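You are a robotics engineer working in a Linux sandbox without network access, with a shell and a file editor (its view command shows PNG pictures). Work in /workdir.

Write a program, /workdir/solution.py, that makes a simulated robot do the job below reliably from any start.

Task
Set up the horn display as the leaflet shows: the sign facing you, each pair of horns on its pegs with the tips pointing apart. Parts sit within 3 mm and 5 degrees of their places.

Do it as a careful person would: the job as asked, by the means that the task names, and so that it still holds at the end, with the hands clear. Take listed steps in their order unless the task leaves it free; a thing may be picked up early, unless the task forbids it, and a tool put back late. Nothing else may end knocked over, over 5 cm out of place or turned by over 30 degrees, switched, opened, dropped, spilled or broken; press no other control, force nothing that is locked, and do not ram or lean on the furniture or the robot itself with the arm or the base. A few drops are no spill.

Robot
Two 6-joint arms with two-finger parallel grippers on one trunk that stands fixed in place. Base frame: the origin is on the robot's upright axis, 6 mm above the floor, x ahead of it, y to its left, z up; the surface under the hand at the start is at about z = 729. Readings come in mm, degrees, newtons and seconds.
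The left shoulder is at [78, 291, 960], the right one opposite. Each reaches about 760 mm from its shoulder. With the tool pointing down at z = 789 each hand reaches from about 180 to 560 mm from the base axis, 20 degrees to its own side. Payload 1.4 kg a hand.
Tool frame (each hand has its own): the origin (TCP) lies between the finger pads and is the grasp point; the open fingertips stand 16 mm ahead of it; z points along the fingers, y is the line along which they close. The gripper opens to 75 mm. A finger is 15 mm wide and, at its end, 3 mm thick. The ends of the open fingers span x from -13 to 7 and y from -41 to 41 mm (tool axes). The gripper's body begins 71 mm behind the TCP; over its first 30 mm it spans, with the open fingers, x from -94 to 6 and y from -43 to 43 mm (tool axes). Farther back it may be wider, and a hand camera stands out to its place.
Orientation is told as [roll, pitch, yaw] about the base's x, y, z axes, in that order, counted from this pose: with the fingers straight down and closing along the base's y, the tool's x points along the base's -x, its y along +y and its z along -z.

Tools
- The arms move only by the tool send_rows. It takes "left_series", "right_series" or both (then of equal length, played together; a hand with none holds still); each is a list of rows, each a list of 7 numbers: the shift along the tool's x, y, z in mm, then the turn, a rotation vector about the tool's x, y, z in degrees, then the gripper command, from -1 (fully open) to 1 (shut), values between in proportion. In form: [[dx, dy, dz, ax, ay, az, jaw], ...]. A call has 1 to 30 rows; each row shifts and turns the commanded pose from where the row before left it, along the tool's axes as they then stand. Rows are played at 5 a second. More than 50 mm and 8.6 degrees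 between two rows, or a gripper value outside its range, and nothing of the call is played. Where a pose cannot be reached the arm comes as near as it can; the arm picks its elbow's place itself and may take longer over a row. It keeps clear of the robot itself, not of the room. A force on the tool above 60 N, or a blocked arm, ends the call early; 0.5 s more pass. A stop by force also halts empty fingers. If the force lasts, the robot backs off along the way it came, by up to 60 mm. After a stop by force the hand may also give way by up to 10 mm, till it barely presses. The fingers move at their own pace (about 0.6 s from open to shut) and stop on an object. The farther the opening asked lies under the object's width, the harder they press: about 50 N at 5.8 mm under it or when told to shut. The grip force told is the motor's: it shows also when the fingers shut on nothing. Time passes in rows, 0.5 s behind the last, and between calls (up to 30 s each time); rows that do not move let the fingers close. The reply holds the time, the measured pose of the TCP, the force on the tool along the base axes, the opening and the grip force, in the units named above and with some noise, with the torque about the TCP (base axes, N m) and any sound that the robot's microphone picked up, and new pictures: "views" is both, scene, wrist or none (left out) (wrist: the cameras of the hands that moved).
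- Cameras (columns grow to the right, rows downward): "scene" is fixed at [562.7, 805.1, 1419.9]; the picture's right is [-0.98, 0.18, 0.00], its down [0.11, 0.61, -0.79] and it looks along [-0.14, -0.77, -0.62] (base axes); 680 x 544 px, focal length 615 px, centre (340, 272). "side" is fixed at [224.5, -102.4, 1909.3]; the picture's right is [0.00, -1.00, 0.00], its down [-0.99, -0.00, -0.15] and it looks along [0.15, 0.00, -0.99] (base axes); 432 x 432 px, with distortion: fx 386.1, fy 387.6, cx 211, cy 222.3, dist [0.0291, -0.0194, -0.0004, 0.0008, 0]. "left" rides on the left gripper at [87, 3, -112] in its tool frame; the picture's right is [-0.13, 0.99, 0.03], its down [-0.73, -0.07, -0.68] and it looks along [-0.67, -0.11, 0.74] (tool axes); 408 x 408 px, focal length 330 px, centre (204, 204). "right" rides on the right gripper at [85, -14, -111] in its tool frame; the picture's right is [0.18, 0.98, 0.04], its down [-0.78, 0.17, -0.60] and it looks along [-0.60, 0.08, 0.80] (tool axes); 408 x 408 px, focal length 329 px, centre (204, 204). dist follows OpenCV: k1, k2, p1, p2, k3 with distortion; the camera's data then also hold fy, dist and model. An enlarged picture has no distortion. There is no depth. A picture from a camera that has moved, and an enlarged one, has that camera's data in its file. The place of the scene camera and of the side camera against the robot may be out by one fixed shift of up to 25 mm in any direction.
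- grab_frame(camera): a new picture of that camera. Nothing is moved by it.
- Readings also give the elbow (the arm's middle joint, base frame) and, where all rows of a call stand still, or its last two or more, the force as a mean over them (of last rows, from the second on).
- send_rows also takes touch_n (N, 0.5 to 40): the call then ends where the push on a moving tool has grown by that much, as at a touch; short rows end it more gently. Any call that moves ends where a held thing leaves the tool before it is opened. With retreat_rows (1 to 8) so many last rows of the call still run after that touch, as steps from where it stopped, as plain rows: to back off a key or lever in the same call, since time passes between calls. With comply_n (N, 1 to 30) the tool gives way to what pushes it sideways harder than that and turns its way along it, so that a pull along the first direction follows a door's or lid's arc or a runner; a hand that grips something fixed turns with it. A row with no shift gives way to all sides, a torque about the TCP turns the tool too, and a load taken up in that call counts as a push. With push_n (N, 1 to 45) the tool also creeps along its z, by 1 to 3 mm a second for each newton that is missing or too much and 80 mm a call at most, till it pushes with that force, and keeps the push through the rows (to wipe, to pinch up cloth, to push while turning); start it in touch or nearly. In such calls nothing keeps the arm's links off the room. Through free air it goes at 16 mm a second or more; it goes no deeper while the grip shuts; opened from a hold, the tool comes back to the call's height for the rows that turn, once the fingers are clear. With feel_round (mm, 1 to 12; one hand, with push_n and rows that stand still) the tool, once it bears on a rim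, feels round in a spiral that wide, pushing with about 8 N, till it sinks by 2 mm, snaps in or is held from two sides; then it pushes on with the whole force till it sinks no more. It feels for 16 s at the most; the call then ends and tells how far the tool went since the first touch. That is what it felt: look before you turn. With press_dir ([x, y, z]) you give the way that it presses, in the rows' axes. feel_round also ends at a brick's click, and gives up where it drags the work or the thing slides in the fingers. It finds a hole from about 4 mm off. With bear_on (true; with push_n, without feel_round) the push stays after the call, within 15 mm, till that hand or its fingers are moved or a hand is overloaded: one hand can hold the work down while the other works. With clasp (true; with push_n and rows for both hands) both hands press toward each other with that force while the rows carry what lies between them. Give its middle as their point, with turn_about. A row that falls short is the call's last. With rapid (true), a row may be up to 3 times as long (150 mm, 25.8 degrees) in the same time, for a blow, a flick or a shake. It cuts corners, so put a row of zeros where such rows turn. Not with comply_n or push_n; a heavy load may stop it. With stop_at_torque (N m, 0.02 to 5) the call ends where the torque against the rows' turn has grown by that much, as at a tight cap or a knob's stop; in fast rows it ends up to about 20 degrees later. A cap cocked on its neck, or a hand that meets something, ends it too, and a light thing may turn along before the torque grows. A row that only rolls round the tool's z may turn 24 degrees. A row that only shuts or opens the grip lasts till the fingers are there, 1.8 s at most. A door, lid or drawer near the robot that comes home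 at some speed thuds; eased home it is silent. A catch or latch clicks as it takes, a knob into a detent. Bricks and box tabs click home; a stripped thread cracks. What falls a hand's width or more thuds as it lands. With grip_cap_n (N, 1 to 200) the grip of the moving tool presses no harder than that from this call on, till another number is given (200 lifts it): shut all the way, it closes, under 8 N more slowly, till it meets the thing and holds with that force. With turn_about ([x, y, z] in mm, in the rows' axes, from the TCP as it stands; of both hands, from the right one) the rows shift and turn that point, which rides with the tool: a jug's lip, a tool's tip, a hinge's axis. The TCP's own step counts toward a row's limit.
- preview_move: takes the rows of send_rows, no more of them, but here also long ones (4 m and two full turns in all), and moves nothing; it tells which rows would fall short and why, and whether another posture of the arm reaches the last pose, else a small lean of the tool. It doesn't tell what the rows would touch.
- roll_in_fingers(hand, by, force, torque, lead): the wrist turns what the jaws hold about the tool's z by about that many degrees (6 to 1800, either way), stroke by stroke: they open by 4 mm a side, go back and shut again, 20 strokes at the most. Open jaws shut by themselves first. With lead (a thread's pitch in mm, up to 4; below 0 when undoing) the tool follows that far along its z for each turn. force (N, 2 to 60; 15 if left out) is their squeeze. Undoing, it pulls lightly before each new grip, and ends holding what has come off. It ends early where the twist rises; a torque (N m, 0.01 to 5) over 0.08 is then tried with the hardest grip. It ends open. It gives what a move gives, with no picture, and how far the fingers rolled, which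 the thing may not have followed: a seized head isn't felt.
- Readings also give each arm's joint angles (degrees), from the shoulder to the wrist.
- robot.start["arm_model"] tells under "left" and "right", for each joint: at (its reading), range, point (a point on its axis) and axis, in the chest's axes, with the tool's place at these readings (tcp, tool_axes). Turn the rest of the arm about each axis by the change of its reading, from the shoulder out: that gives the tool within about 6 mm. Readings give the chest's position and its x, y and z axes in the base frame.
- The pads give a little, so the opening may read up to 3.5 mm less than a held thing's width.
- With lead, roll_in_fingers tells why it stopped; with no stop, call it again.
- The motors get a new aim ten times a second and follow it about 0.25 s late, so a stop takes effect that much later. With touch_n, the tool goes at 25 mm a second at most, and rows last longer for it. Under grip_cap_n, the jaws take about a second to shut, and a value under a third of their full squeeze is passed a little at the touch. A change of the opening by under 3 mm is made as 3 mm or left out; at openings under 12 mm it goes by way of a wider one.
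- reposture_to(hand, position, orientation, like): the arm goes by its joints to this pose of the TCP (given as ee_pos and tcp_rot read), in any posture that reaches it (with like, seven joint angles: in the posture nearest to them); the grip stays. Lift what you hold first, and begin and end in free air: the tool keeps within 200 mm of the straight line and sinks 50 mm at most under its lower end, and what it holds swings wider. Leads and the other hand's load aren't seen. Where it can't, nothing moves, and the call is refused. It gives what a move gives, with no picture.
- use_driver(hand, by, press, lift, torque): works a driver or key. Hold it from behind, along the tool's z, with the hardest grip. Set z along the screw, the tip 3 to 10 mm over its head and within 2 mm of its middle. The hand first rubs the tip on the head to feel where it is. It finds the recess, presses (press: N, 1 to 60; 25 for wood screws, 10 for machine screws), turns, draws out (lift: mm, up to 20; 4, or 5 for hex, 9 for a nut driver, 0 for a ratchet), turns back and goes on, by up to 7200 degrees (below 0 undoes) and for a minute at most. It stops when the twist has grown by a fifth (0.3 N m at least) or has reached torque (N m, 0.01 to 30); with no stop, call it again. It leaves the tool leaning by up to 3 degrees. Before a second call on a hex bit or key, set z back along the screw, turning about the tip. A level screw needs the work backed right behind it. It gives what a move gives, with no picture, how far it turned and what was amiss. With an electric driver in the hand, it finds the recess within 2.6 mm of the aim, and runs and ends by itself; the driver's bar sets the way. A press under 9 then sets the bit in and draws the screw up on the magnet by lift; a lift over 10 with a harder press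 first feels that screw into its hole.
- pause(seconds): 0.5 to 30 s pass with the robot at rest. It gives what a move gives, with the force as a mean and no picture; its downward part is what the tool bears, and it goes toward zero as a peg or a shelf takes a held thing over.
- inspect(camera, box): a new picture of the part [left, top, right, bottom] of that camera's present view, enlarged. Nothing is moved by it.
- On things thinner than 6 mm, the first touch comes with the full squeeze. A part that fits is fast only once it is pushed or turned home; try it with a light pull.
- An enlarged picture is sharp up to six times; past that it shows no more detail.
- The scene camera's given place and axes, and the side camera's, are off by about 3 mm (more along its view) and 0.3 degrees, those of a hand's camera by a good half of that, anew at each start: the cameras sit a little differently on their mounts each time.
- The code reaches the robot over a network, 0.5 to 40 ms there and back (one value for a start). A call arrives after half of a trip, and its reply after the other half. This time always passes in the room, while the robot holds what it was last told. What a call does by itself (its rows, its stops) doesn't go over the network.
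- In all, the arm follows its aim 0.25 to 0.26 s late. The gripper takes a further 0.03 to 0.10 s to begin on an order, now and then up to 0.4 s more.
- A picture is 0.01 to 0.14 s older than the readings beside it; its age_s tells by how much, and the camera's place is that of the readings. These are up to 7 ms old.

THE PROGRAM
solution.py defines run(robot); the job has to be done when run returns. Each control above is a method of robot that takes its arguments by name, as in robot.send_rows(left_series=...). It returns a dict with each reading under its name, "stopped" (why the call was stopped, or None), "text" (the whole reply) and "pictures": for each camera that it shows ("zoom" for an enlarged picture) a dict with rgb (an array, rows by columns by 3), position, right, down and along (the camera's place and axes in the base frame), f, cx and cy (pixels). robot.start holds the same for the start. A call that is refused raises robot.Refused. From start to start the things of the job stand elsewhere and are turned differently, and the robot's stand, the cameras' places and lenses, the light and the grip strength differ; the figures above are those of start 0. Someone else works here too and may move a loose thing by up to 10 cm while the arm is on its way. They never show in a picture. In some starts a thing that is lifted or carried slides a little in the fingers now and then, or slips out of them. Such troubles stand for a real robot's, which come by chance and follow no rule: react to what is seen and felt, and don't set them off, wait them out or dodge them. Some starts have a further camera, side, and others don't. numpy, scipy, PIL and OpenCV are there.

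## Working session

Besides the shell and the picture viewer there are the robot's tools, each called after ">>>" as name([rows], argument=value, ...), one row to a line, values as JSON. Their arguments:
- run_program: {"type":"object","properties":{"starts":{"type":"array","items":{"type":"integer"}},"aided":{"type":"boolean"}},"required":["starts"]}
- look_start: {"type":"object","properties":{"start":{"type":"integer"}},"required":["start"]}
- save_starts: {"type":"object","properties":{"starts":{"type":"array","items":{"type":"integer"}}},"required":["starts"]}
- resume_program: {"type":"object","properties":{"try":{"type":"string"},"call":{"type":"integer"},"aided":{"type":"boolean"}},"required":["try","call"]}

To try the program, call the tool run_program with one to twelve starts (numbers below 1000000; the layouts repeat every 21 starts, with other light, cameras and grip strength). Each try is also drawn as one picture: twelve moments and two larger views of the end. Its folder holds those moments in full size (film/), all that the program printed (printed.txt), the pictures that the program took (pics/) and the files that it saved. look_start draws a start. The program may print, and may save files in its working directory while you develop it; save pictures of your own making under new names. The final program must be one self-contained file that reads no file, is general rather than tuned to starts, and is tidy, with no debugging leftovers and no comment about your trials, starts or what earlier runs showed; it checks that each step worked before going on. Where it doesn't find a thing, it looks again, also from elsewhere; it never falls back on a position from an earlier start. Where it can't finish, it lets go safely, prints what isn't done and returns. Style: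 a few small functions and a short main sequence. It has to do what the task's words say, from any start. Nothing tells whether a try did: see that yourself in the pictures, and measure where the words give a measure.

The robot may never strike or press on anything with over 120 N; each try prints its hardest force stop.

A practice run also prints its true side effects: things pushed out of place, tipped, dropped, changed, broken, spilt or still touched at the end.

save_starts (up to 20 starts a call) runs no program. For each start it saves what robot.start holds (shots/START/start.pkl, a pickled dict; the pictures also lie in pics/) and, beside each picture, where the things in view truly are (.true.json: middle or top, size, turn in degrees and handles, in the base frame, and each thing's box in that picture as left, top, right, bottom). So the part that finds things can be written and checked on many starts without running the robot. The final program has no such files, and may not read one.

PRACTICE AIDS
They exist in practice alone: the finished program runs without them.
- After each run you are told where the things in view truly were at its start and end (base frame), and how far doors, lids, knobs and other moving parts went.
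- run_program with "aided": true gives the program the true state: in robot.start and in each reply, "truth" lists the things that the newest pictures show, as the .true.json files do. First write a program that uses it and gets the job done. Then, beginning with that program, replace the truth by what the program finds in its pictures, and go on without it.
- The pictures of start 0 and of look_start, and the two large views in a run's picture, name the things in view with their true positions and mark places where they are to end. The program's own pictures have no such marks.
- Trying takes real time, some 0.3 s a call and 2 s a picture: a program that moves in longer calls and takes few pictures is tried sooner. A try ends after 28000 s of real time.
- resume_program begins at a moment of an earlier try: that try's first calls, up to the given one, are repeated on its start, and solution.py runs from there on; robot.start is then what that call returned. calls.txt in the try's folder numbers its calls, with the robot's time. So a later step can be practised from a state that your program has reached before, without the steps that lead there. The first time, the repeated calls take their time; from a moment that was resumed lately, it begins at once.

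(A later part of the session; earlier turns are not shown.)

```bash
cd /workdir && cat build.sh && wc -l src/*.py && cat src/head.py src/geom.py src/kin.py
```

```text
#!/bin/bash
# build.sh EXP.py : development build; build.sh alone : final build
cd /workdir
F=""; for m in head geom kin shapes vision hand arm cell calib survey plan act main; do [ -f src/$m.py ] && F="$F src/$m.py"; done
if [ -z "$1" ]; then cat $F > solution.py; else (echo "import os;os.environ.update(OPENBLAS_NUM_THREADS=str(1))"; cat $F; echo "_run=globals().get('run')"; cat devwrap.py "$@") > solution.py; fi
python -m py_compile solution.py && wc -l solution.py
  108 src/arm.py
  144 src/calib.py
  151 src/cell.py
   67 src/geom.py
   55 src/hand.py
   11 src/head.py
   50 src/kin.py
   19 src/main.py
  179 src/plan.py
  246 src/shapes.py
  228 src/survey.py
  219 src/vision.py
 1477 total
import collections
import functools
import itertools

import cv2
import numpy as np
from scipy import ndimage, optimize
from scipy.interpolate import CubicSpline
from scipy.spatial import ConvexHull
from scipy.spatial.transform import Rotation

# ---------------------------------------------------------------- geometry
X, Y, Z = np.eye(3)
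DOWN = np.diag([-1.0, 1.0, -1.0])


def unit(v):
    v = np.asarray(v, float)
    return v / np.maximum(np.linalg.norm(v, axis=-1, keepdims=True), 1e-12)


def norm(v):
    return np.linalg.norm(v, axis=-1)


def rot(vector):
    """Rotation matrix (or matrices) of a rotation vector in degrees."""
    return Rotation.from_rotvec(np.asarray(vector, float), degrees=True).as_matrix()


def rotvec(R):
    return Rotation.from_matrix(R[..., :3, :3]).as_rotvec(degrees=True)


def pose(p=(0, 0, 0), R=np.eye(3)):
    p, R = np.asarray(p, float), np.asarray(R, float)
    T = np.zeros(np.broadcast_shapes(p.shape[:-1], R.shape[:-2]) + (4, 4))
    T[..., :3, :3], T[..., :3, 3], T[..., 3, 3] = R, p, 1
    return T


def turn(vector):
    return pose(R=rot(vector))


def inv(T):
    R = np.swapaxes(T[..., :3, :3], -1, -2)
    return pose(-(R @ T[..., :3, 3:])[..., 0], R)


def apply(T, points):
    """Points (n, 3) carried by one pose or by each of many."""
    return np.asarray(points, float) @ np.swapaxes(T[..., :3, :3], -1, -2) + (
        T[:3, 3] if T.ndim == 2 else T[..., None, :3, 3])


def step(v):
    """The pose of a shift (mm) and a turn (degrees) given as six numbers."""
    return pose(v[..., :3], rot(v[..., 3:]))


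def offset(A, B):
    """The six numbers that lead from pose A to pose B, in A's axes."""
    D = inv(A) @ B
    return np.concatenate([D[..., :3, 3], rotvec(D)], -1)


def between(A, B, t):
    return A @ step(np.multiply.outer(t, offset(A, B)))


def heading(T):
    return np.degrees(np.arctan2(T[..., 1, 0], T[..., 0, 0]))


def wrap(angle):
    return (angle + 180) % 360 - 180

# ---------------------------------------------------------------- kinematics
SHOULDER = {"left": np.array([60.0, 300.0, 960.0]), "right": np.array([60.0, -300.0, 960.0])}
LINKS = np.array([[0, 0, 0], [20, 0, 0], [0, 0, 264], [245, 0, 60], [0, 0, -74], [0, 0, 0.0]])
FLANGE = pose([-44, 0, -166.3], DOWN)
AXES = (2, 1, 1, 1, 0, 2)
LOW = np.array([-148, -88, -70, -178, -88, -118.0])
HIGH = np.array([148, 118, 85, -2, 88, 118.0])


def joints_of(hand, reading):
    """Joint readings as turns about AXES, zero with the forearm level and the tool down."""
    q, sign = reading[hand + "_joint angles"], 1 if hand == "left" else -1
    return np.array([-sign * q[0], q[1], q[3] - 90, q[4] - 90, sign * (q[5] - 90), sign * q[6]])


def frames(hand, q):
    """The frames of the six links and of the tool, for one or many postures."""
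    q = np.radians(q)
    T, out = pose(SHOULDER[hand]), []
    for j, axis in enumerate(AXES):
        a, b = (axis + 1) % 3, (axis + 2) % 3
        J = np.broadcast_to(pose(LINKS[j]), q.shape[:-1] + (4, 4)).copy()
        J[..., a, a] = J[..., b, b] = np.cos(q[..., j])
        J[..., b, a] = np.sin(q[..., j])
        J[..., a, b] = -J[..., b, a]
        T = T @ J
        out.append(T)
    return out + [T @ FLANGE]


def solve_arm(hand, T):
    """Joint angles for tool poses, and by how many mm the arm could still stretch."""
    F = T @ inv(FLANGE)
    w = F[..., :3, 3] - SHOULDER[hand]
    q1 = np.arctan2(w[..., 1], w[..., 0])
    out = np.stack([np.cos(q1), np.sin(q1), 0 * q1], -1)
    across = np.stack([-np.sin(q1), np.cos(q1), 0 * q1], -1)
    up = F[..., :3, 2]
    side = np.einsum("...i,...ij->...j", across, F[..., :3, :3])
    pitch = np.arctan2((up * out).sum(-1), up[..., 2])
    q5, q6 = -np.arcsin(np.clip(side[..., 2], -1, 1)), np.arctan2(side[..., 0], side[..., 1])
    r = np.hypot(w[..., 0], w[..., 1]) - LINKS[1, 0] - LINKS[4, 2] * np.sin(pitch)
    h = w[..., 2] - LINKS[4, 2] * np.cos(pitch)
    upper, fore, d = norm(LINKS[2]), norm(LINKS[3]), np.hypot(r, h)
    bend = np.arccos(np.clip((d * d - upper ** 2 - fore ** 2) / (2 * upper * fore), -1, 1))
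    q2 = np.arctan2(r, h) - np.arctan2(fore * np.sin(bend), upper + fore * np.cos(bend))
    q3 = bend - np.arctan2(LINKS[3, 0], LINKS[3, 2])
    q = np.degrees(np.stack([q1, q2, q3, pitch - q2 - q3, q5, q6], -1))
    return q, upper + fore - d
```

```bash
cd /workdir && cat src/shapes.py
```

```text
# ---------------------------------------------------------------- shapes
SPHERE = unit([p for p in itertools.product(np.arange(-3.5, 4), repeat=3) if max(map(abs, p)) > 3])


class Shape:
    """A rigid body: convex blocks, sharp edges (point, direction) and round bodies (rings)."""

    def __init__(self, blocks, edges=(), rings=(), rough=0.12):
        self.blocks = [np.asarray(b, float) for b in blocks]
        self.edges = np.reshape(edges, (-1, 6))
        self.rings = np.reshape(rings, (-1, 8))
        self.corners, self.rough = np.vstack(self.blocks), rough
        self.middle = (self.corners.min(0) + self.corners.max(0)) / 2
        self.radius = norm(self.corners - self.middle).max()
        planes = [np.unique(ConvexHull(b).equations.round(4), axis=0) for b in self.blocks]
        most = max(map(len, planes))
        self.planes = np.array([np.resize(p, (most, 4)) for p in planes], np.float32)

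    def __add__(self, other):
        return Shape(self.blocks + other.blocks, np.vstack([self.edges, other.edges]),
                     np.vstack([self.rings, other.rings]))

    def scaled(self, k):
        return Shape([b * k for b in self.blocks], self.edges * [k, k, k, 1, 1, 1],
                     self.rings * ([k] * 4 + [1] * 4), self.rough)

    def outline(self, eye):
        """Points and directions of the edges and of the round bodies' contours, seen from eye."""
        if not len(self.rings):
            return self.edges
        centre, radius, axis, slope = np.split(self.rings, [3, 4, 7], 1)
        sight = eye - centre
        u = unit(np.cross(axis, sight))
        v = np.cross(u, axis)
        cos = (radius + (sight * axis).sum(1, keepdims=True) * slope) / (sight * v).sum(1, keepdims=True)
        found = [self.edges]
        for sign in (-1, 1):
            out = cos * v + sign * np.sqrt(np.maximum(1 - cos * cos, 0)) * u
            found.append(np.hstack([centre + radius * out, unit(axis + slope * out)])[abs(cos[:, 0]) < 1])
        return np.vstack(found)

    def hides(self, eye, points, grow):
        """Which points the body, grown by so many mm, hides from eye."""
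        rays = points - eye
        along = np.clip(rays @ (self.middle - eye) / (rays * rays).sum(1), 0, 1)
        hidden = norm(eye + along[:, None] * rays - self.middle) < self.radius + 2 * abs(grow)
        if hidden.any():
            normals = self.planes[..., :3]
            gap = (grow - self.planes[..., 3] - normals @ eye).astype(np.float32)[..., None]
            rate = normals @ rays[hidden].T.astype(np.float32) + np.float32(1e-6)
            with np.errstate(divide="ignore", invalid="ignore"):
                t = gap / rate
            enter, leave = np.where(rate < 0, t, 0).max(1), np.where(rate >= 0, t, 1).min(1)
            hidden[hidden] = (np.maximum(enter, 0) < np.minimum(leave, 1)).any(0)
        return hidden

    def distance(self, points):
        """A lower bound of the points' distance from the body, negative inside."""
        return (self.planes[..., :3] @ points.T.astype(np.float32) + self.planes[..., 3:]).max(1).min(0)

    def sketches(self):
        """A fixed number of visible outline points for each direction of SPHERE."""
        sketches = []
        for eye in self.middle + 500 * SPHERE:
            points = self.outline(eye)
            hidden = self.hides(eye, points[:, :3], -0.05)
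            points = points[~hidden | hidden.all()]
            sketches.append(points[np.linspace(0, len(points) - 1, int(self.radius / 2) + 6).astype(int)])
        return np.array(sketches)

    def balls(self):
        """Balls (centre, radius) along the body's edges and through its inside."""
        grid = self.middle + box(*[np.arange(-160, 161, 20)] * 3)
        inside = np.column_stack([grid, -self.distance(grid)])
        edges = self.edges[::3, :4] * [1, 1, 1, 0]
        return np.vstack([edges, self.rings[4::3, :4], self.rings[-1:, :4], inside[inside[:, 3] > 0]])


def box(x, y, z):
    return np.array(list(itertools.product(x, y, z)), float)


def line(a, b, spacing=4.0):
    a, b = np.asarray(a, float), np.asarray(b, float)
    n = int(max(2, min(norm(b - a) / spacing * 2, 6 * np.sqrt(norm(b - a)) / spacing)))
    return np.hstack([a + np.outer((np.arange(n) + 0.5) / n, b - a), np.tile(unit(b - a), (n, 1))])


def loop(corners, spacing=4.0):
    return np.vstack([line(a, b, spacing) for a, b in zip(corners, np.roll(corners, -1, 0))])


def prism(polygon, axis, low, high):
    """The edges of a polygon drawn out along an axis."""
    near, far = (np.insert(np.array(polygon, float), axis, level, 1) for level in (low, high))
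    return np.vstack([loop(near), loop(far)] + [line(a, b) for a, b in zip(near, far)])


def rectangle(x, y):
    return [(x[0], y[0]), (x[1], y[0]), (x[1], y[1]), (x[0], y[1])]


def circle(centre, radius, n, axis=Z):
    angle = np.arange(n)[:, None] * 2 * np.pi / n
    u = unit(np.cross(Y, axis))
    out, along = np.cos(angle) * u + np.sin(angle) * Y, np.cos(angle) * Y - np.sin(angle) * u
    return np.hstack([centre + radius * out, along])


def tube(centres, radii):
    """Rings round a centre line: centre, radius, axis, taper."""
    run = np.gradient(centres, axis=0)
    return np.column_stack([centres, radii, unit(run), np.gradient(radii) / norm(run)])


def span(middle, size):
    return middle - size / 2, middle + size / 2


# The kit's proportions in mm; the common scale of a kit is measured.
LENGTH, BASE_DEPTH, BASE_HEIGHT = 288.0, 187.9, 17.3
SLOT_X, SLOT_Y, SIDE_THICK = 26.0, 126.7, 8.6
ROW_X, STEP_Z, PEG_Y = (-68.9, -15.4, 38.3), (34.5, 77.7), (84.6, 34.5, -34.5, -84.6)
SHELF_WIDTH, SHELF_THICK, PEG_HEIGHT, PEG_RADIUS = 49.9, 8.6, 10.4, 2.7
NOTCH_X, NOTCH_Z, POST_TOP = 52.6, 121.1, 144.0
SIGN_THICK, SIGN_HEIGHT, SIGN_CUT = 5.75, 72.0, 9.3
MAT_DEPTH, MAT_THICK, PLAN_AT, PLAN_SCALE = 19.2, 10.6, (65.0, -125.0, 0.0), 0.475
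HORN_HEIGHT = 64.7
HORN_LEAN = (0.0, 0.0, 0.77, 2.73, 5.83, 10.1, 15.66, 22.46)
HORN_GIRTH = (15.6, 14.87, 13.63, 11.79, 9.55, 6.88, 3.95, 0.65)


def pegs(x):
    rims = [circle((x, y, PEG_HEIGHT), PEG_RADIUS, 6) for y in PEG_Y]
    rings = [tube(np.array([(x, y, z) for z in (2.5, 5, 7.5)]), np.full(3, PEG_RADIUS)) for y in PEG_Y]
    return Shape([np.vstack([r[:, :3], r[:, :3] * [1, 1, 0]]) for r in rims], np.vstack(rims), np.vstack(rings))


def board(depth, thickness, hole_x, hole_width):
    """A level board with a hole near each end; its frame lies in its top."""
    x, y = span(0, depth), span(0, LENGTH)
    holes = [loop(np.insert(rectangle(hole_x, span(side * SLOT_Y, hole_width)), 2, 0, 1)) for side in (-1, 1)]
    return Shape([box(x, y, (-thickness, 0))], np.vstack([prism(rectangle(x, y), 2, -thickness, 0)] + holes))


def side_shape():
    """The stepped side, post toward +x; its frame lies where its tenon begins."""
    y, end, post, riser, tenon = span(0, SIDE_THICK), 66.2, 39.2, -14.5, span(0, 67.2)
    notch, (low, high), tab = span(NOTCH_X, 6.5), STEP_Z, 9.2
    a, b = (span(x - SLOT_X, 23.0) for x in ROW_X[1:])
    turns = [(-end, 0), (tenon[0], -14.4), (tenon[1], 0), (end, POST_TOP), (notch[1], NOTCH_Z),
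             (notch[0], POST_TOP), (post, high), (b[1], high + tab), (b[0], high), (riser, low),
             (a[1], low + tab), (a[0], low)]
    polygon = [p for (x, z), (_, before) in zip(turns, np.roll(turns, 1, 0)) for p in ((x, before), (x, z))]
    blocks = [(tenon, (-14.4, 5)), ((-end, end), (0, low)), ((riser, end), (0, high)), (a, (0, low + tab)),
              (b, (0, high + tab)), ((post, end), (0, NOTCH_Z)), ((post, notch[0]), (0, POST_TOP)),
              ((notch[1], end), (0, POST_TOP))]
    return Shape([box(x, y, z) for x, z in blocks], prism(polygon, 1, *y))


def sign_shape():
    """The sign, lettering toward -x; its frame lies in the middle of its lower edge."""
    x, y = span(0, SIGN_THICK), span(0, LENGTH)
    cuts = [p for a, b in (span(-SLOT_Y, 10.6), span(SLOT_Y, 10.6))
            for p in ((a, 0), (a, SIGN_CUT), (b, SIGN_CUT), (b, 0))]
    polygon = [(y[0], 0)] + cuts + [(y[1], 0), (y[1], SIGN_HEIGHT), (y[0], SIGN_HEIGHT)]
    blocks = [box(x, y, (SIGN_CUT, SIGN_HEIGHT))] + [
        box(x, (polygon[i][0], polygon[i + 1][0]), (0, SIGN_HEIGHT)) for i in (0, 4, 8)]
    return Shape(blocks, prism(polygon, 0, *x))


def base_shape():
    return board(BASE_DEPTH, BASE_HEIGHT, span(SLOT_X, 68.0), 9.35) + pegs(ROW_X[0])


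def shelf_shape():
    return board(SHELF_WIDTH, SHELF_THICK, span(0, 23.9), 9.35) + pegs(0)


def horn_line(t):
    """Centres and radii of the horn, from its foot (0) to its tip (1), which leans toward +x."""
    lean, girth = CubicSpline(np.linspace(0, 1, len(HORN_LEAN)), [HORN_LEAN, HORN_GIRTH], 1)(t)
    return np.column_stack([lean, 0 * t, HORN_HEIGHT * t]), girth


def horn_shape():
    rings = tube(*horn_line(np.linspace(0, 1, 37)))
    rings[0, 4:7] = Z
    hoops = [circle(r[:3], 0.96 * r[3] - 0.2, 10, r[4:7])[:, :3] for r in rings[::6]]
    tip = [*(rings[-1, :3] + 0.3 * rings[-1, 4:7]), *Y]
    return Shape([np.vstack(pair) for pair in zip(hoops, hoops[1:])],
                 np.vstack([circle(np.zeros(3), rings[0, 3], 40), tip]), rings[1:], 0.3)


def mat_shape():
    x, y = span(0, 315), span(0, 806)
    return Shape([box(x, y, (-MAT_THICK, 0))], prism(rectangle(x, y), 2, -MAT_THICK, 0), rough=0.8)


def plan_shape():
    """The leaflet's drawing of the display from above, in the same axes as the display."""
    x, y = span(0, BASE_DEPTH), span(0, LENGTH)
    horns = [circle((row, peg, 0), HORN_GIRTH[0], 8) for row in ROW_X for peg in PEG_Y]
    outline = loop(np.insert(rectangle(x, y), 2, 0, 1), 2)
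    return Shape([box(x, y, (-2, 0))], np.vstack([outline] + horns), rough=0.6).scaled(PLAN_SCALE)


def leaflet_shape():
    """The leaflet, +x up its face from the middle of its foot."""
    x, y = (0, 298), span(0, 418)
    outline = loop(np.insert(rectangle(x, y), 2, 0, 1), 3)
    return Shape([box(x, y, (-6, 0))], np.vstack([outline, plan_shape().edges + [*PLAN_AT, 0, 0, 0]]), rough=0.6)


def kit_shape(kind, scale):
    makers = {"base": base_shape, "side": side_shape, "shelf": shelf_shape, "sign": sign_shape, "horn": horn_shape}
    return makers[kind]().scaled(scale)


class Frame:
    """Something with a pose, given in its parent's frame or else in the robot's."""

    def __init__(self, T, shape=None, parent=None, kind=""):
        self.T, self.shape, self.parent, self.kind, self.colour = T, shape, parent, kind, ""

    @property
    def world(self):
        return self.parent.world @ self.T if self.parent else self.T

    @property
    def middle(self):
        return apply(self.world, self.shape.middle)

    @property
    def corners(self):
        return apply(self.world, self.shape.corners)

    def rides_on(self, other):
        return self is other or bool(self.parent and self.parent.rides_on(other))

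    def attach(self, parent):
        self.T, self.parent = inv(parent.world) @ self.world if parent else self.world, parent
```

```bash
cd /workdir && cat src/vision.py src/hand.py src/arm.py
```

```text
# ---------------------------------------------------------------- measuring in pictures
def camera_pose(picture):
    u, _, v = np.linalg.svd(np.array([picture["right"], picture["down"], picture["along"]]).T)
    return pose(picture["position"], u @ v)


class View:
    """One picture, the frame of its camera, and the robot's parts that may hide things in it."""

    def __init__(self, picture, camera, screens=()):
        self.rgb, self.camera, self.screens = picture["rgb"], camera, list(screens)
        self.f, self.centre = picture["f"], np.array([picture["cx"], picture["cy"]]) - 0.5
        self.size = np.array(self.rgb.shape[1::-1])

    @property
    def eye(self):
        return self.camera.world[:3, 3]

    def project(self, points):
        v = apply(inv(self.camera.world), points)
        return v[..., :2] / np.maximum(v[..., 2:], 1e-3) * self.f + self.centre

    def rays(self, pixels):
        v = (np.asarray(pixels) - self.centre) / self.f
        return np.concatenate([v, np.ones_like(v[..., :1])], -1) @ self.camera.world[:3, :3].T

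    def window(self, points):
        """The box round the points that is worth enlarging: six times at most, all without points."""
        low, high = 0 * self.size, self.size
        if points is not None:
            pixels = np.clip(self.project(points), 0, self.size)
            half = self.size * np.clip((np.ptp(pixels, axis=0) / self.size).max() + 0.06, 1 / 6, 1) / 2
            middle = np.clip((pixels.min(0) + pixels.max(0)) / 2, half, self.size - half)
            low, high = middle - half, middle + half
        return [round(float(edge)) for edge in (*low, *high)]

    def sees(self, points, things, own=None):
        """Which points lie in the picture with nothing before them."""
        pixels, eye = self.project(points), self.eye
        seen = ((pixels > 2) & (pixels < self.size - 3)).all(1)
        for thing in self.screens + list(things):
            back = inv(thing.world)
            grow = -0.05 if thing is own else 2.0 if thing in self.screens else 0.3
            seen[seen] = ~thing.shape.hides(apply(back, eye), apply(back, points[seen]), grow)
        return seen

    def sample(self, pixels, image=None):
        flat = np.clip(pixels, -9, 9999).astype(np.float32).reshape(-1, 2)
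        grid = np.resize(flat, (len(flat) // 1000 + 1, 1000, 2))
        image = self.rgb if image is None else image
        out = cv2.remap(image, grid, None, cv2.INTER_LINEAR, borderMode=cv2.BORDER_REPLICATE)
        return out.reshape((-1,) + image.shape[2:])[:len(flat)].reshape(pixels.shape[:-1] + image.shape[2:])


CONTRAST = np.array([[0.33, 0.33, 0.33], [1.0, -1.0, 0.0], [0.5, 0.5, -1.0]], np.float32).T


def edge_peaks(view, pixels, normals, per_mm, reach, keep=5):
    """Offsets and strengths (0 to 1) of the clearest edges along each normal."""
    stride = max(1.0, reach / 40)
    offsets = np.arange(-int(reach / stride) - 3, int(reach / stride) + 4) * stride
    along = normals[:, ::-1] * [1, -1] * np.clip(0.6 * per_mm, 1, 2)[:, None]
    taps = pixels[:, None] + offsets[:, None] * normals[:, None]
    profile = sum(view.sample(taps + along[:, None] * d).astype(np.float32) for d in range(-2, 3)) / 5
    slope = norm(ndimage.gaussian_filter1d(np.log(profile + 25) @ CONTRAST, 0.9, axis=1, order=1))
    before, mid, after = slope[:, 1:-3], slope[:, 2:-2], slope[:, 3:-1]
    peak = np.where((mid > before) & (mid >= after), mid, 0)
    place = offsets[2:-2] + stride * 0.5 * (after - before) / np.maximum(2 * mid - before - after, 1e-6)
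    peak[peak < 0.4 * ndimage.maximum_filter1d(peak, 7, axis=1)] = 0
    best = np.argsort(-peak, 1)[:, :keep]
    peak = np.take_along_axis(peak, best, 1) ** 2
    noise = max(0.006, 2.5 * np.median(slope)) ** 2
    return np.where(peak > 0, np.take_along_axis(place, best, 1), 0), peak / (peak + noise)


def edge_terms(view, thing, scene, free, wide, slack):
    """For the thing's visible edge points: how they shift with the free frames, and edges nearby."""
    W, C = thing.world, view.camera.world
    local = thing.shape.outline(apply(inv(W), view.eye))
    points = apply(W, local[:, :3])
    seen = view.sees(points, scene if thing in scene else [thing, *scene], thing)
    seen &= norm(np.cross(unit(points - view.eye), local[:, 3:] @ W[:3, :3].T)) > 0.2
    if not seen.any():
        return None
    points = points[seen]
    pixels = view.project(points)
    normals = unit(view.project(points + 0.1 * local[seen, 3:] @ W[:3, :3].T) - pixels)[:, ::-1] * [1, -1]
    per_mm = view.f / ((points - view.eye) @ C[:3, 2])
    pull = np.column_stack([normals, -(normals * (pixels - view.centre)).sum(1) / view.f])
    pull = per_mm[:, None] * pull @ C[:3, :3].T
    columns = []
    for frame, sigma in free.items():
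        F = frame.world
        force = pull @ F[:3, :3] * (thing.rides_on(frame) - view.camera.rides_on(frame))
        columns.append(np.hstack([force, np.radians(np.cross(apply(inv(F), points), force))]) * sigma)
    J = np.hstack(columns)
    reach = min(5 + wide * np.percentile(norm(J), 90), 120)
    return (J, *edge_peaks(view, pixels, normals, per_mm, reach), np.hypot(0.5, max(thing.shape.rough, slack) * per_mm))


def settle_terms(J, places, strengths, noise, guesses, moved, widths):
    """Draw each guess to the nearest edges; returns the guesses and how well each point then fits."""
    J, places, strengths, noise = (a.astype(np.float32) for a in (J, places.T, strengths.T, noise))
    squares = (J[:, :, None] * J[:, None]).reshape(len(J), -1)
    for width in widths:
        spread = 1.5 * noise + np.float32(width) * norm(J)
        miss = (places[:, None] - guesses.astype(np.float32) @ J.T) / spread
        match = strengths[:, None] * np.exp(-0.5 * np.minimum(miss * miss, 30))
        total = match.sum(0) + 1e-9
        weight = total / (total + 0.3) / spread ** 2 / 2
        aim = (match * places[:, None]).sum(0) / total
        normal = (weight @ squares).reshape(len(guesses), *[J.shape[1]] * 2) + np.eye(J.shape[1])
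        guesses = np.linalg.solve(normal, ((weight * aim) @ J - moved)[..., None])[..., 0]
    return guesses, match.max(0)


def fit(views, things, free, scene=(), tries=24, slack=0.0):
    """Move the free frames, each within about its six sigmas, till the things' edges meet the pictures'.

    Returns for each thing the share of its visible edge points that were met, and their number.
    """
    start = {frame: frame.T for frame in free}
    moved = np.zeros(6 * len(free))
    rounds = [(2.5, tries, (0.5, 0.3, 0.2, 0.1, 0.05, 0.02, 0)), (0.3, 1, (0.04, 0.02, 0.01, 0)), (0, 1, (0, 0, 0))]
    for wide, count, widths in rounds:
        terms = [(i, edge_terms(view, thing, scene, free, wide, slack))
                 for view in views for i, thing in enumerate(things)]
        terms = [(np.full(len(t[0]), i), *t) for i, t in terms if t]
        if not terms:
            return np.zeros((len(things), 2))
        owner, *terms = map(np.concatenate, zip(*terms))
        guesses = np.random.default_rng(0).normal(size=(count, len(moved))) * (np.arange(count) > 0)[:, None]
        guesses, met = settle_terms(*terms, guesses, moved, widths)
        best = np.argmax(met.sum(1) - ((guesses + moved) ** 2).sum(1))
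        moved += guesses[best]
        for (frame, sigma), change in zip(free.items(), moved.reshape(-1, 6)):
            frame.T = start[frame] @ step(change * sigma)
    count = np.bincount(owner, minlength=len(things))
    return np.column_stack([np.bincount(owner, met[best], len(things)) / np.maximum(count, 1), count])


def loose(mm, degrees):
    return np.array([mm] * 3 + [degrees] * 3, float)



# ---------------------------------------------------------------- searching in pictures
def edge_maps(view, scene, level, spread):
    """For eight directions of an edge: how much more clearly than usual one runs near each pixel.

    Pixels where the level is hidden by the scene tell nothing, nor does the picture's rim.
    """
    image = cv2.GaussianBlur(np.log(view.rgb + np.float32(25)) @ CONTRAST, (0, 0), 0.9)
    dy, dx = np.gradient(image, axis=(0, 1))
    xx, xy, yy = (np.einsum("ijk,ijk->ij", a, b) for a, b in ((dx, dx), (dx, dy), (dy, dy)))
    power, angle = xx + yy, np.arctan2(2 * xy, xx - yy)
    strength = power / (power + 7 * np.exp(cv2.blur(np.log(power + 2e-6), (41, 41))))
    strength *= power > 0.6 * cv2.dilate(power, np.ones((3, 3)))
    pixels = np.stack(np.meshgrid(*(np.arange(3, size, 6) for size in view.size)), -1)
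    rays = view.rays(pixels.reshape(-1, 2))
    depths = (level - view.eye[2]) / np.minimum(rays[:, 2], -0.05)
    free = view.sees(view.eye + rays * depths[:, None], scene) & (depths < 3.5 * view.f)
    free = cv2.resize(free.reshape(pixels.shape[:2]).astype(np.float32), tuple(view.size))
    free[[0, -1]] = free[:, [0, -1]] = 0
    wide = int(np.clip(round(spread * view.f / np.median(depths)), 1, 12))
    maps = []
    for direction in np.arange(8, dtype=np.float32) * np.float32(np.pi / 4):
        near = strength * np.maximum(np.cos(angle - direction), 0) ** 3
        near = cv2.blur(cv2.dilate(near, np.ones((wide | 1,) * 2)), (wide + 1 | 1,) * 2)
        maps.append((120 * free * (near - cv2.blur(near, (10 * wide + 11,) * 2))).astype(np.int8))
    return np.array(maps), free > 0.5


def score_tile(view, maps, free, shape, stances, spots):
    """For each stance at each of some close spots: how much of its outline meets edges, and is in sight."""
    T = inv(view.camera.world) @ pose(spots.mean(0)) @ stances
    local = shape.sketches[np.argmax(unit(inv(T)[:, :3, 3] - shape.middle) @ SPHERE.T, 1)]
    points = apply(T, local[..., :3])
    across = np.cross(points, local[..., 3:] @ np.swapaxes(T[:, :3, :3], 1, 2))
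    direction = np.round(np.arctan2(across[..., 1], across[..., 0]) * 8 / np.pi).astype(np.int32) % 8
    shifts = ((spots - spots.mean(0)) @ view.camera.world[:3, :3]).astype(np.float32)
    x, y, z = (points[..., i, None].astype(np.float32) + shifts[:, i] for i in range(3))
    gain = np.float32(view.f) / np.maximum(z, 1)
    column, row = (np.clip(v * gain + np.float32(c + 0.5), 0, int(n) - 1).astype(np.int32)
                   for v, c, n in zip((x, y), view.centre, view.size))
    pixels = row * free.shape[1] + column
    hits = maps.take(direction[..., None] * free.size + pixels).sum(1, dtype=np.int16) / 120
    return np.array([hits, free.take(pixels).sum(1, dtype=np.int16)]) / pixels.shape[1]


def search(views, shape, stances, tiles, scene=(), spread=4.0, most=8, variants=1):
    """Poses at which the pictures seem to show the shape, the likeliest first."""
    height = apply(stances, [shape.middle])[:, 0, 2].mean() + 8
    totals = np.zeros((len(tiles), 2, len(stances), tiles.shape[1]), np.float16)
    for view in views:
        maps, free = edge_maps(view, scene, tiles[..., 2].mean() + height, spread)
        in_sight = view.sample(view.project(tiles + height * Z), free.view(np.uint8)).mean(1) > 0.15
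        for i in np.flatnonzero(in_sight | (len(views) == 1)):
            totals[i] += score_tile(view, maps, free, shape, stances, tiles[i])
    found = []
    vacant = clearance(np.insert(tiles + 8 * Z, 3, 8, 2)[:, :, None], scene, 1.0) > 0
    for spots, (met, seen), allowed in zip(tiles, totals, vacant):
        scores = met / (seen + 2) * allowed
        for i in np.argsort(-scores.max(1))[:variants]:
            found.append((scores[i].max(), pose(spots[scores[i].argmax()]) @ stances[i]))
    return [T for _, T in sorted(found, key=lambda pair: -pair[0])[:most]]


def tiling(frame, x, y, pitch):
    """Spots so far apart over a rectangle in a frame, in square tiles of nine by nine."""
    side = 9 * pitch
    axes = [(a + b) / 2 + (np.arange(n) - (n - 1) / 2) * side for a, b in (x, y) for n in [int((b - a) / side) + 1]]
    spots = box(*axes, [0])[:, None] + pitch * box(range(-4, 5), range(-4, 5), [0])
    return apply(frame, spots)


def spun(stances, headings):
    """Each stance turned about the vertical to each heading."""
    return (turn(np.outer(headings, Z))[:, None] @ np.reshape(stances, (-1, 4, 4))).reshape(-1, 4, 4)

# ---------------------------------------------------------------- the robot's own body
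# Levels of a finger along the tool's z: its back edge (x), its inner and its outer face (y).
FINGER = np.array([(13.7, -4.2, 0, 2.9), (0, -19.2, 0.6, 5.3), (-15, -31.6, 1.3, 8.3), (-34, -48.2, 2.3, 16.7),
                   (-44, -68, 2.8, 22), (-54, -94, 3.3, 26), (-72, -94, 3.5, 27)], float)
FINGER_FRONT, FULL_OPEN = 6.5, 75.0
LIMBS = {1: Shape([box((-40, 40), (-42, 42), (0, 300))]), 2: Shape([box((-30, 280), (-42, 42), (20, 95))]),
         3: Shape([box((-35, 100), (-40, 40), (-108, 30))])}
LIMB_BALLS = {1: [(0, 0, z, 55) for z in (150, 210, 270)], 2: [(x, 0, 58, 52) for x in (45, 95, 145, 195, 245)],
              3: [(0, 0, -74, 46), (70, 0, -74, 46), (60, 0, -25, 46)]}
CAMERA_BODY = Shape([box((-13, 13), (-13, 13), (-24, -3))])


@functools.lru_cache(maxsize=None)
def hand_shape(opening):
    blocks, edges = [box((-94, 9), (-46, 46), (-92, -62)), box((-74, -14), (-28, 28), (-200, -90))], []
    for side in (-1, 1):
        levels = [box((back, FINGER_FRONT), side * (opening / 2 + np.array(faces)), [z]) for z, back, *faces in FINGER]
        blocks += [np.vstack(pair) for pair in zip(levels, levels[1:])]
        edges += [line(a[i], b[i], 2) for a, b in zip(levels[:3], levels[1:]) for i in (0, 3)]
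        edges += [line(*levels[0][pair], 2) for pair in ([0, 2], [2, 3])]
    return Shape(blocks, np.vstack(edges), rough=0.3)


def hand_balls(lens):
    """Balls that fill the shut hand: centre, radius, and the way each goes as the jaws open."""
    balls = [(x, y, -77, 21, 0) for x in (-78, -55, -30, -8) for y in (-30, 0, 30)]
    balls += [(-44, 0, z, 36, 0) for z in (-110, -140)] + [(*lens + (6, 0, -7), 22, 0)]
    balls += [(x, lens[1] / 2, -120, 12, 0) for x in (0, 20, 40, 60)]
    for z in (14.4, 9, 3, -4, -12, -21, -32, -44, -57):
        back, inner, outer = (np.interp(-z, -FINGER[:, 0], column) for column in FINGER.T[1:])
        radius = (outer - inner) / 2 + 0.02 * (16 - z)
        for x in np.linspace(back + radius - 2, FINGER_FRONT - radius, int((9 - back) / (4 + radius)) + 1):
            balls += [(x, side * (inner + radius), z, radius, side) for side in (-1, 1)]
    return np.array(balls, float)


def carried(T, balls):
    """Balls (centre, radius) carried by one pose or by each of many."""
    centres = apply(T, balls[..., :3])
    return np.concatenate([centres, np.broadcast_to(balls[..., 3:4], centres.shape[:-1] + (1,))], -1)


def clearance(balls, obstacles, far=30.0):
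    """The least gap, up to far, between each group of balls and the obstacles."""
    flat = balls.reshape(-1, 4).astype(np.float32)
    centres, radii = flat[:, :3].copy(), flat[:, 3].copy()
    squares, gaps = (centres * centres).sum(1), np.full(len(flat), far)
    for obstacle in obstacles:
        W, shape = obstacle.world, obstacle.shape
        middle = apply(W, shape.middle).astype(np.float32)
        near = np.flatnonzero(squares - centres @ (2 * middle) + middle @ middle < (radii + float(shape.radius + far)) ** 2)
        for part in np.array_split(near, len(near) // 4000 + 1) if len(near) else ():
            gaps[part] = np.minimum(gaps[part], shape.distance(apply(inv(W), centres[part])) - radii[part])
    return gaps.reshape(balls.shape[:-1]).min(-1)

# ---------------------------------------------------------------- one arm
# How far an arm may differ from its readings: joint zeros, sag, the tool's seat, the shoulder's seat.
FLAW_SIZES = np.array([[2.5] * 6, [0, 0.06, 0.15, 0.4, 0.7, 0], [3, 3, 3, 0.4, 0.4, 0.4], [5, 4, 4, 0.4, 0.6, 0.3]])


def joint_errors(q, flaws):
    a = np.radians(q)
    pitch = a[..., 1:4].sum(-1)
    wrist = -np.sin(pitch) * (1 + 0.7 * np.cos(a[..., 4]))
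    elbow = wrist + 5.5 * np.cos(a[..., 1] + a[..., 2] - 0.25)
    loads = [0 * pitch, elbow + 9 * np.sin(a[..., 1]), elbow, wrist, -0.75 * np.sin(a[..., 4]) * np.cos(pitch), 0 * pitch]
    return flaws[0] + flaws[1] * np.stack(loads, -1)


def shoulder_error(hand, flaws):
    return pose(SHOULDER[hand]) @ step(flaws[3]) @ pose(-SHOULDER[hand])


def true_frames(hand, q, flaws):
    seat = shoulder_error(hand, flaws)
    *links, tool = (seat @ T for T in frames(hand, q + joint_errors(q, flaws)))
    return links + [tool @ step(flaws[2])]


class Arm:
    """An arm with its readings, its measured flaws, its camera and what it holds."""

    def __init__(self, robot, hand):
        self.robot, self.hand, self.held, self.jaw = robot, hand, None, FULL_OPEN
        self.flaws, self.bias = np.zeros((4, 6)), np.eye(4)
        self.read(robot.start)
        self.mount = self.told_mount = inv(self.sensed) @ camera_pose(robot.start["pictures"][hand])
        self.hand_balls = hand_balls(self.mount[:3, 3])
        self.rest = np.array([20.0 if hand == "left" else -20.0, -18, 8, -5, 0, 0])

    def read(self, reply):
        turned = Rotation.from_euler("xyz", reply[self.hand + "_tcp_rot"], degrees=True).as_matrix()
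        self.posture, self.opening = joints_of(self.hand, reply), reply[self.hand + "_grip_width"]
        self.sense(pose(reply[self.hand + "_ee_pos"], turned @ DOWN))

    def sense(self, sensed):
        """Renew the tool's frame from a reading of its pose."""
        self.sensed = sensed
        self.modelled = self.corrected(sensed, self.posture, self.flaws)
        self.tool = Frame(self.modelled @ self.bias, hand_shape(round(self.opening)))
        if self.held:
            self.held.parent = self.tool

    def corrected(self, sensed, q, flaws):
        return sensed @ inv(frames(self.hand, q)[-1]) @ true_frames(self.hand, q, flaws)[-1]

    def reach(self, T):
        """The joint readings at which the tool truly has these poses, and the room to the limits."""
        true, room = solve_arm(self.hand, inv(shoulder_error(self.hand, self.flaws)) @ T
                               @ inv(step(self.flaws[2]) @ self.bias))
        q = true - joint_errors(true - joint_errors(true, self.flaws), self.flaws)
        return q, np.minimum(room, np.minimum(q - LOW, HIGH - q).min(-1))

    def parts(self, q=None, opening=FULL_OPEN):
        """The arm's bodies, where they are now or in another posture."""
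        links = true_frames(self.hand, self.posture if q is None else q, self.flaws)
        tool = self.tool if q is None else Frame(links[-1], hand_shape(round(opening)))
        return [tool, Frame(self.mount, CAMERA_BODY, tool)] + [Frame(links[j], shape) for j, shape in LIMBS.items()]

    def opened(self, opening):
        return self.hand_balls[:, :4] + np.multiply.outer(opening / 2, np.outer(self.hand_balls[:, 4], (0, 1, 0, 0)))

    def balls(self, q, opening, load=None):
        """Balls that fill the arm and its load in each posture."""
        links = true_frames(self.hand, q, self.flaws)
        tool = links[-1] @ self.bias
        groups = [carried(tool, self.opened(np.minimum(opening, FULL_OPEN)))]
        groups += [carried(links[j], np.array(balls, float)) for j, balls in LIMB_BALLS.items()]
        return np.concatenate(groups + ([carried(tool @ load.T, load.shape.balls)] if load else []), -2)

    def send(self, steps, **options):
        """Play steps of the tool; tells why they were stopped, if so."""
        rows = [[*map(float, row), float(1 - 2 * self.jaw / FULL_OPEN)] for row in steps]
        for first in range(0, len(rows), 30):
            reply = self.robot.send_rows(**{self.hand + "_series": rows[first:first + 30]}, **options)
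            self.read(reply)
            if reply["stopped"]:
                return reply["stopped"]
        return None

    def follow(self, postures, paces):
        """Go through closely spaced postures, at so many mm a row."""
        poses = frames(self.hand, postures)[-1]
        moves = offset(poses[:-1], poses[1:])
        rows = np.max([norm(moves[:, :3]) / paces[1:], norm(moves[:, 3:]) / np.minimum(paces[1:] / 3, 8),
                       abs(np.diff(postures, axis=0)).max(1) / 11], 0)
        clock = np.concatenate([[0], np.cumsum(rows + 1e-6)])
        ticks = np.linspace(0, clock[-1], int(clock[-1]) + 2)
        poses = frames(self.hand, np.column_stack([np.interp(ticks, clock, q) for q in postures.T]))[-1]
        return self.send(offset(poses[:-1], poses[1:]))

    def slide(self, T, pace=15.0, **options):
        """Go straight to a pose nearby, at so many mm a row."""
        here, there = frames(self.hand, self.reach(np.array([self.tool.T, T]))[0])[-1]
        move = offset(here, there)
        rows = int(max(norm(move[:3]) / pace, norm(move[3:]) / min(pace / 3, 8))) + 1
        poses = between(here, there, np.linspace(0, 1, rows + 1))
        return self.send(offset(poses[:-1], poses[1:]), **options)

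    def set_jaw(self, opening, **options):
        self.jaw = min(opening, FULL_OPEN)
        self.send(np.zeros((1, 6)), **options)
```

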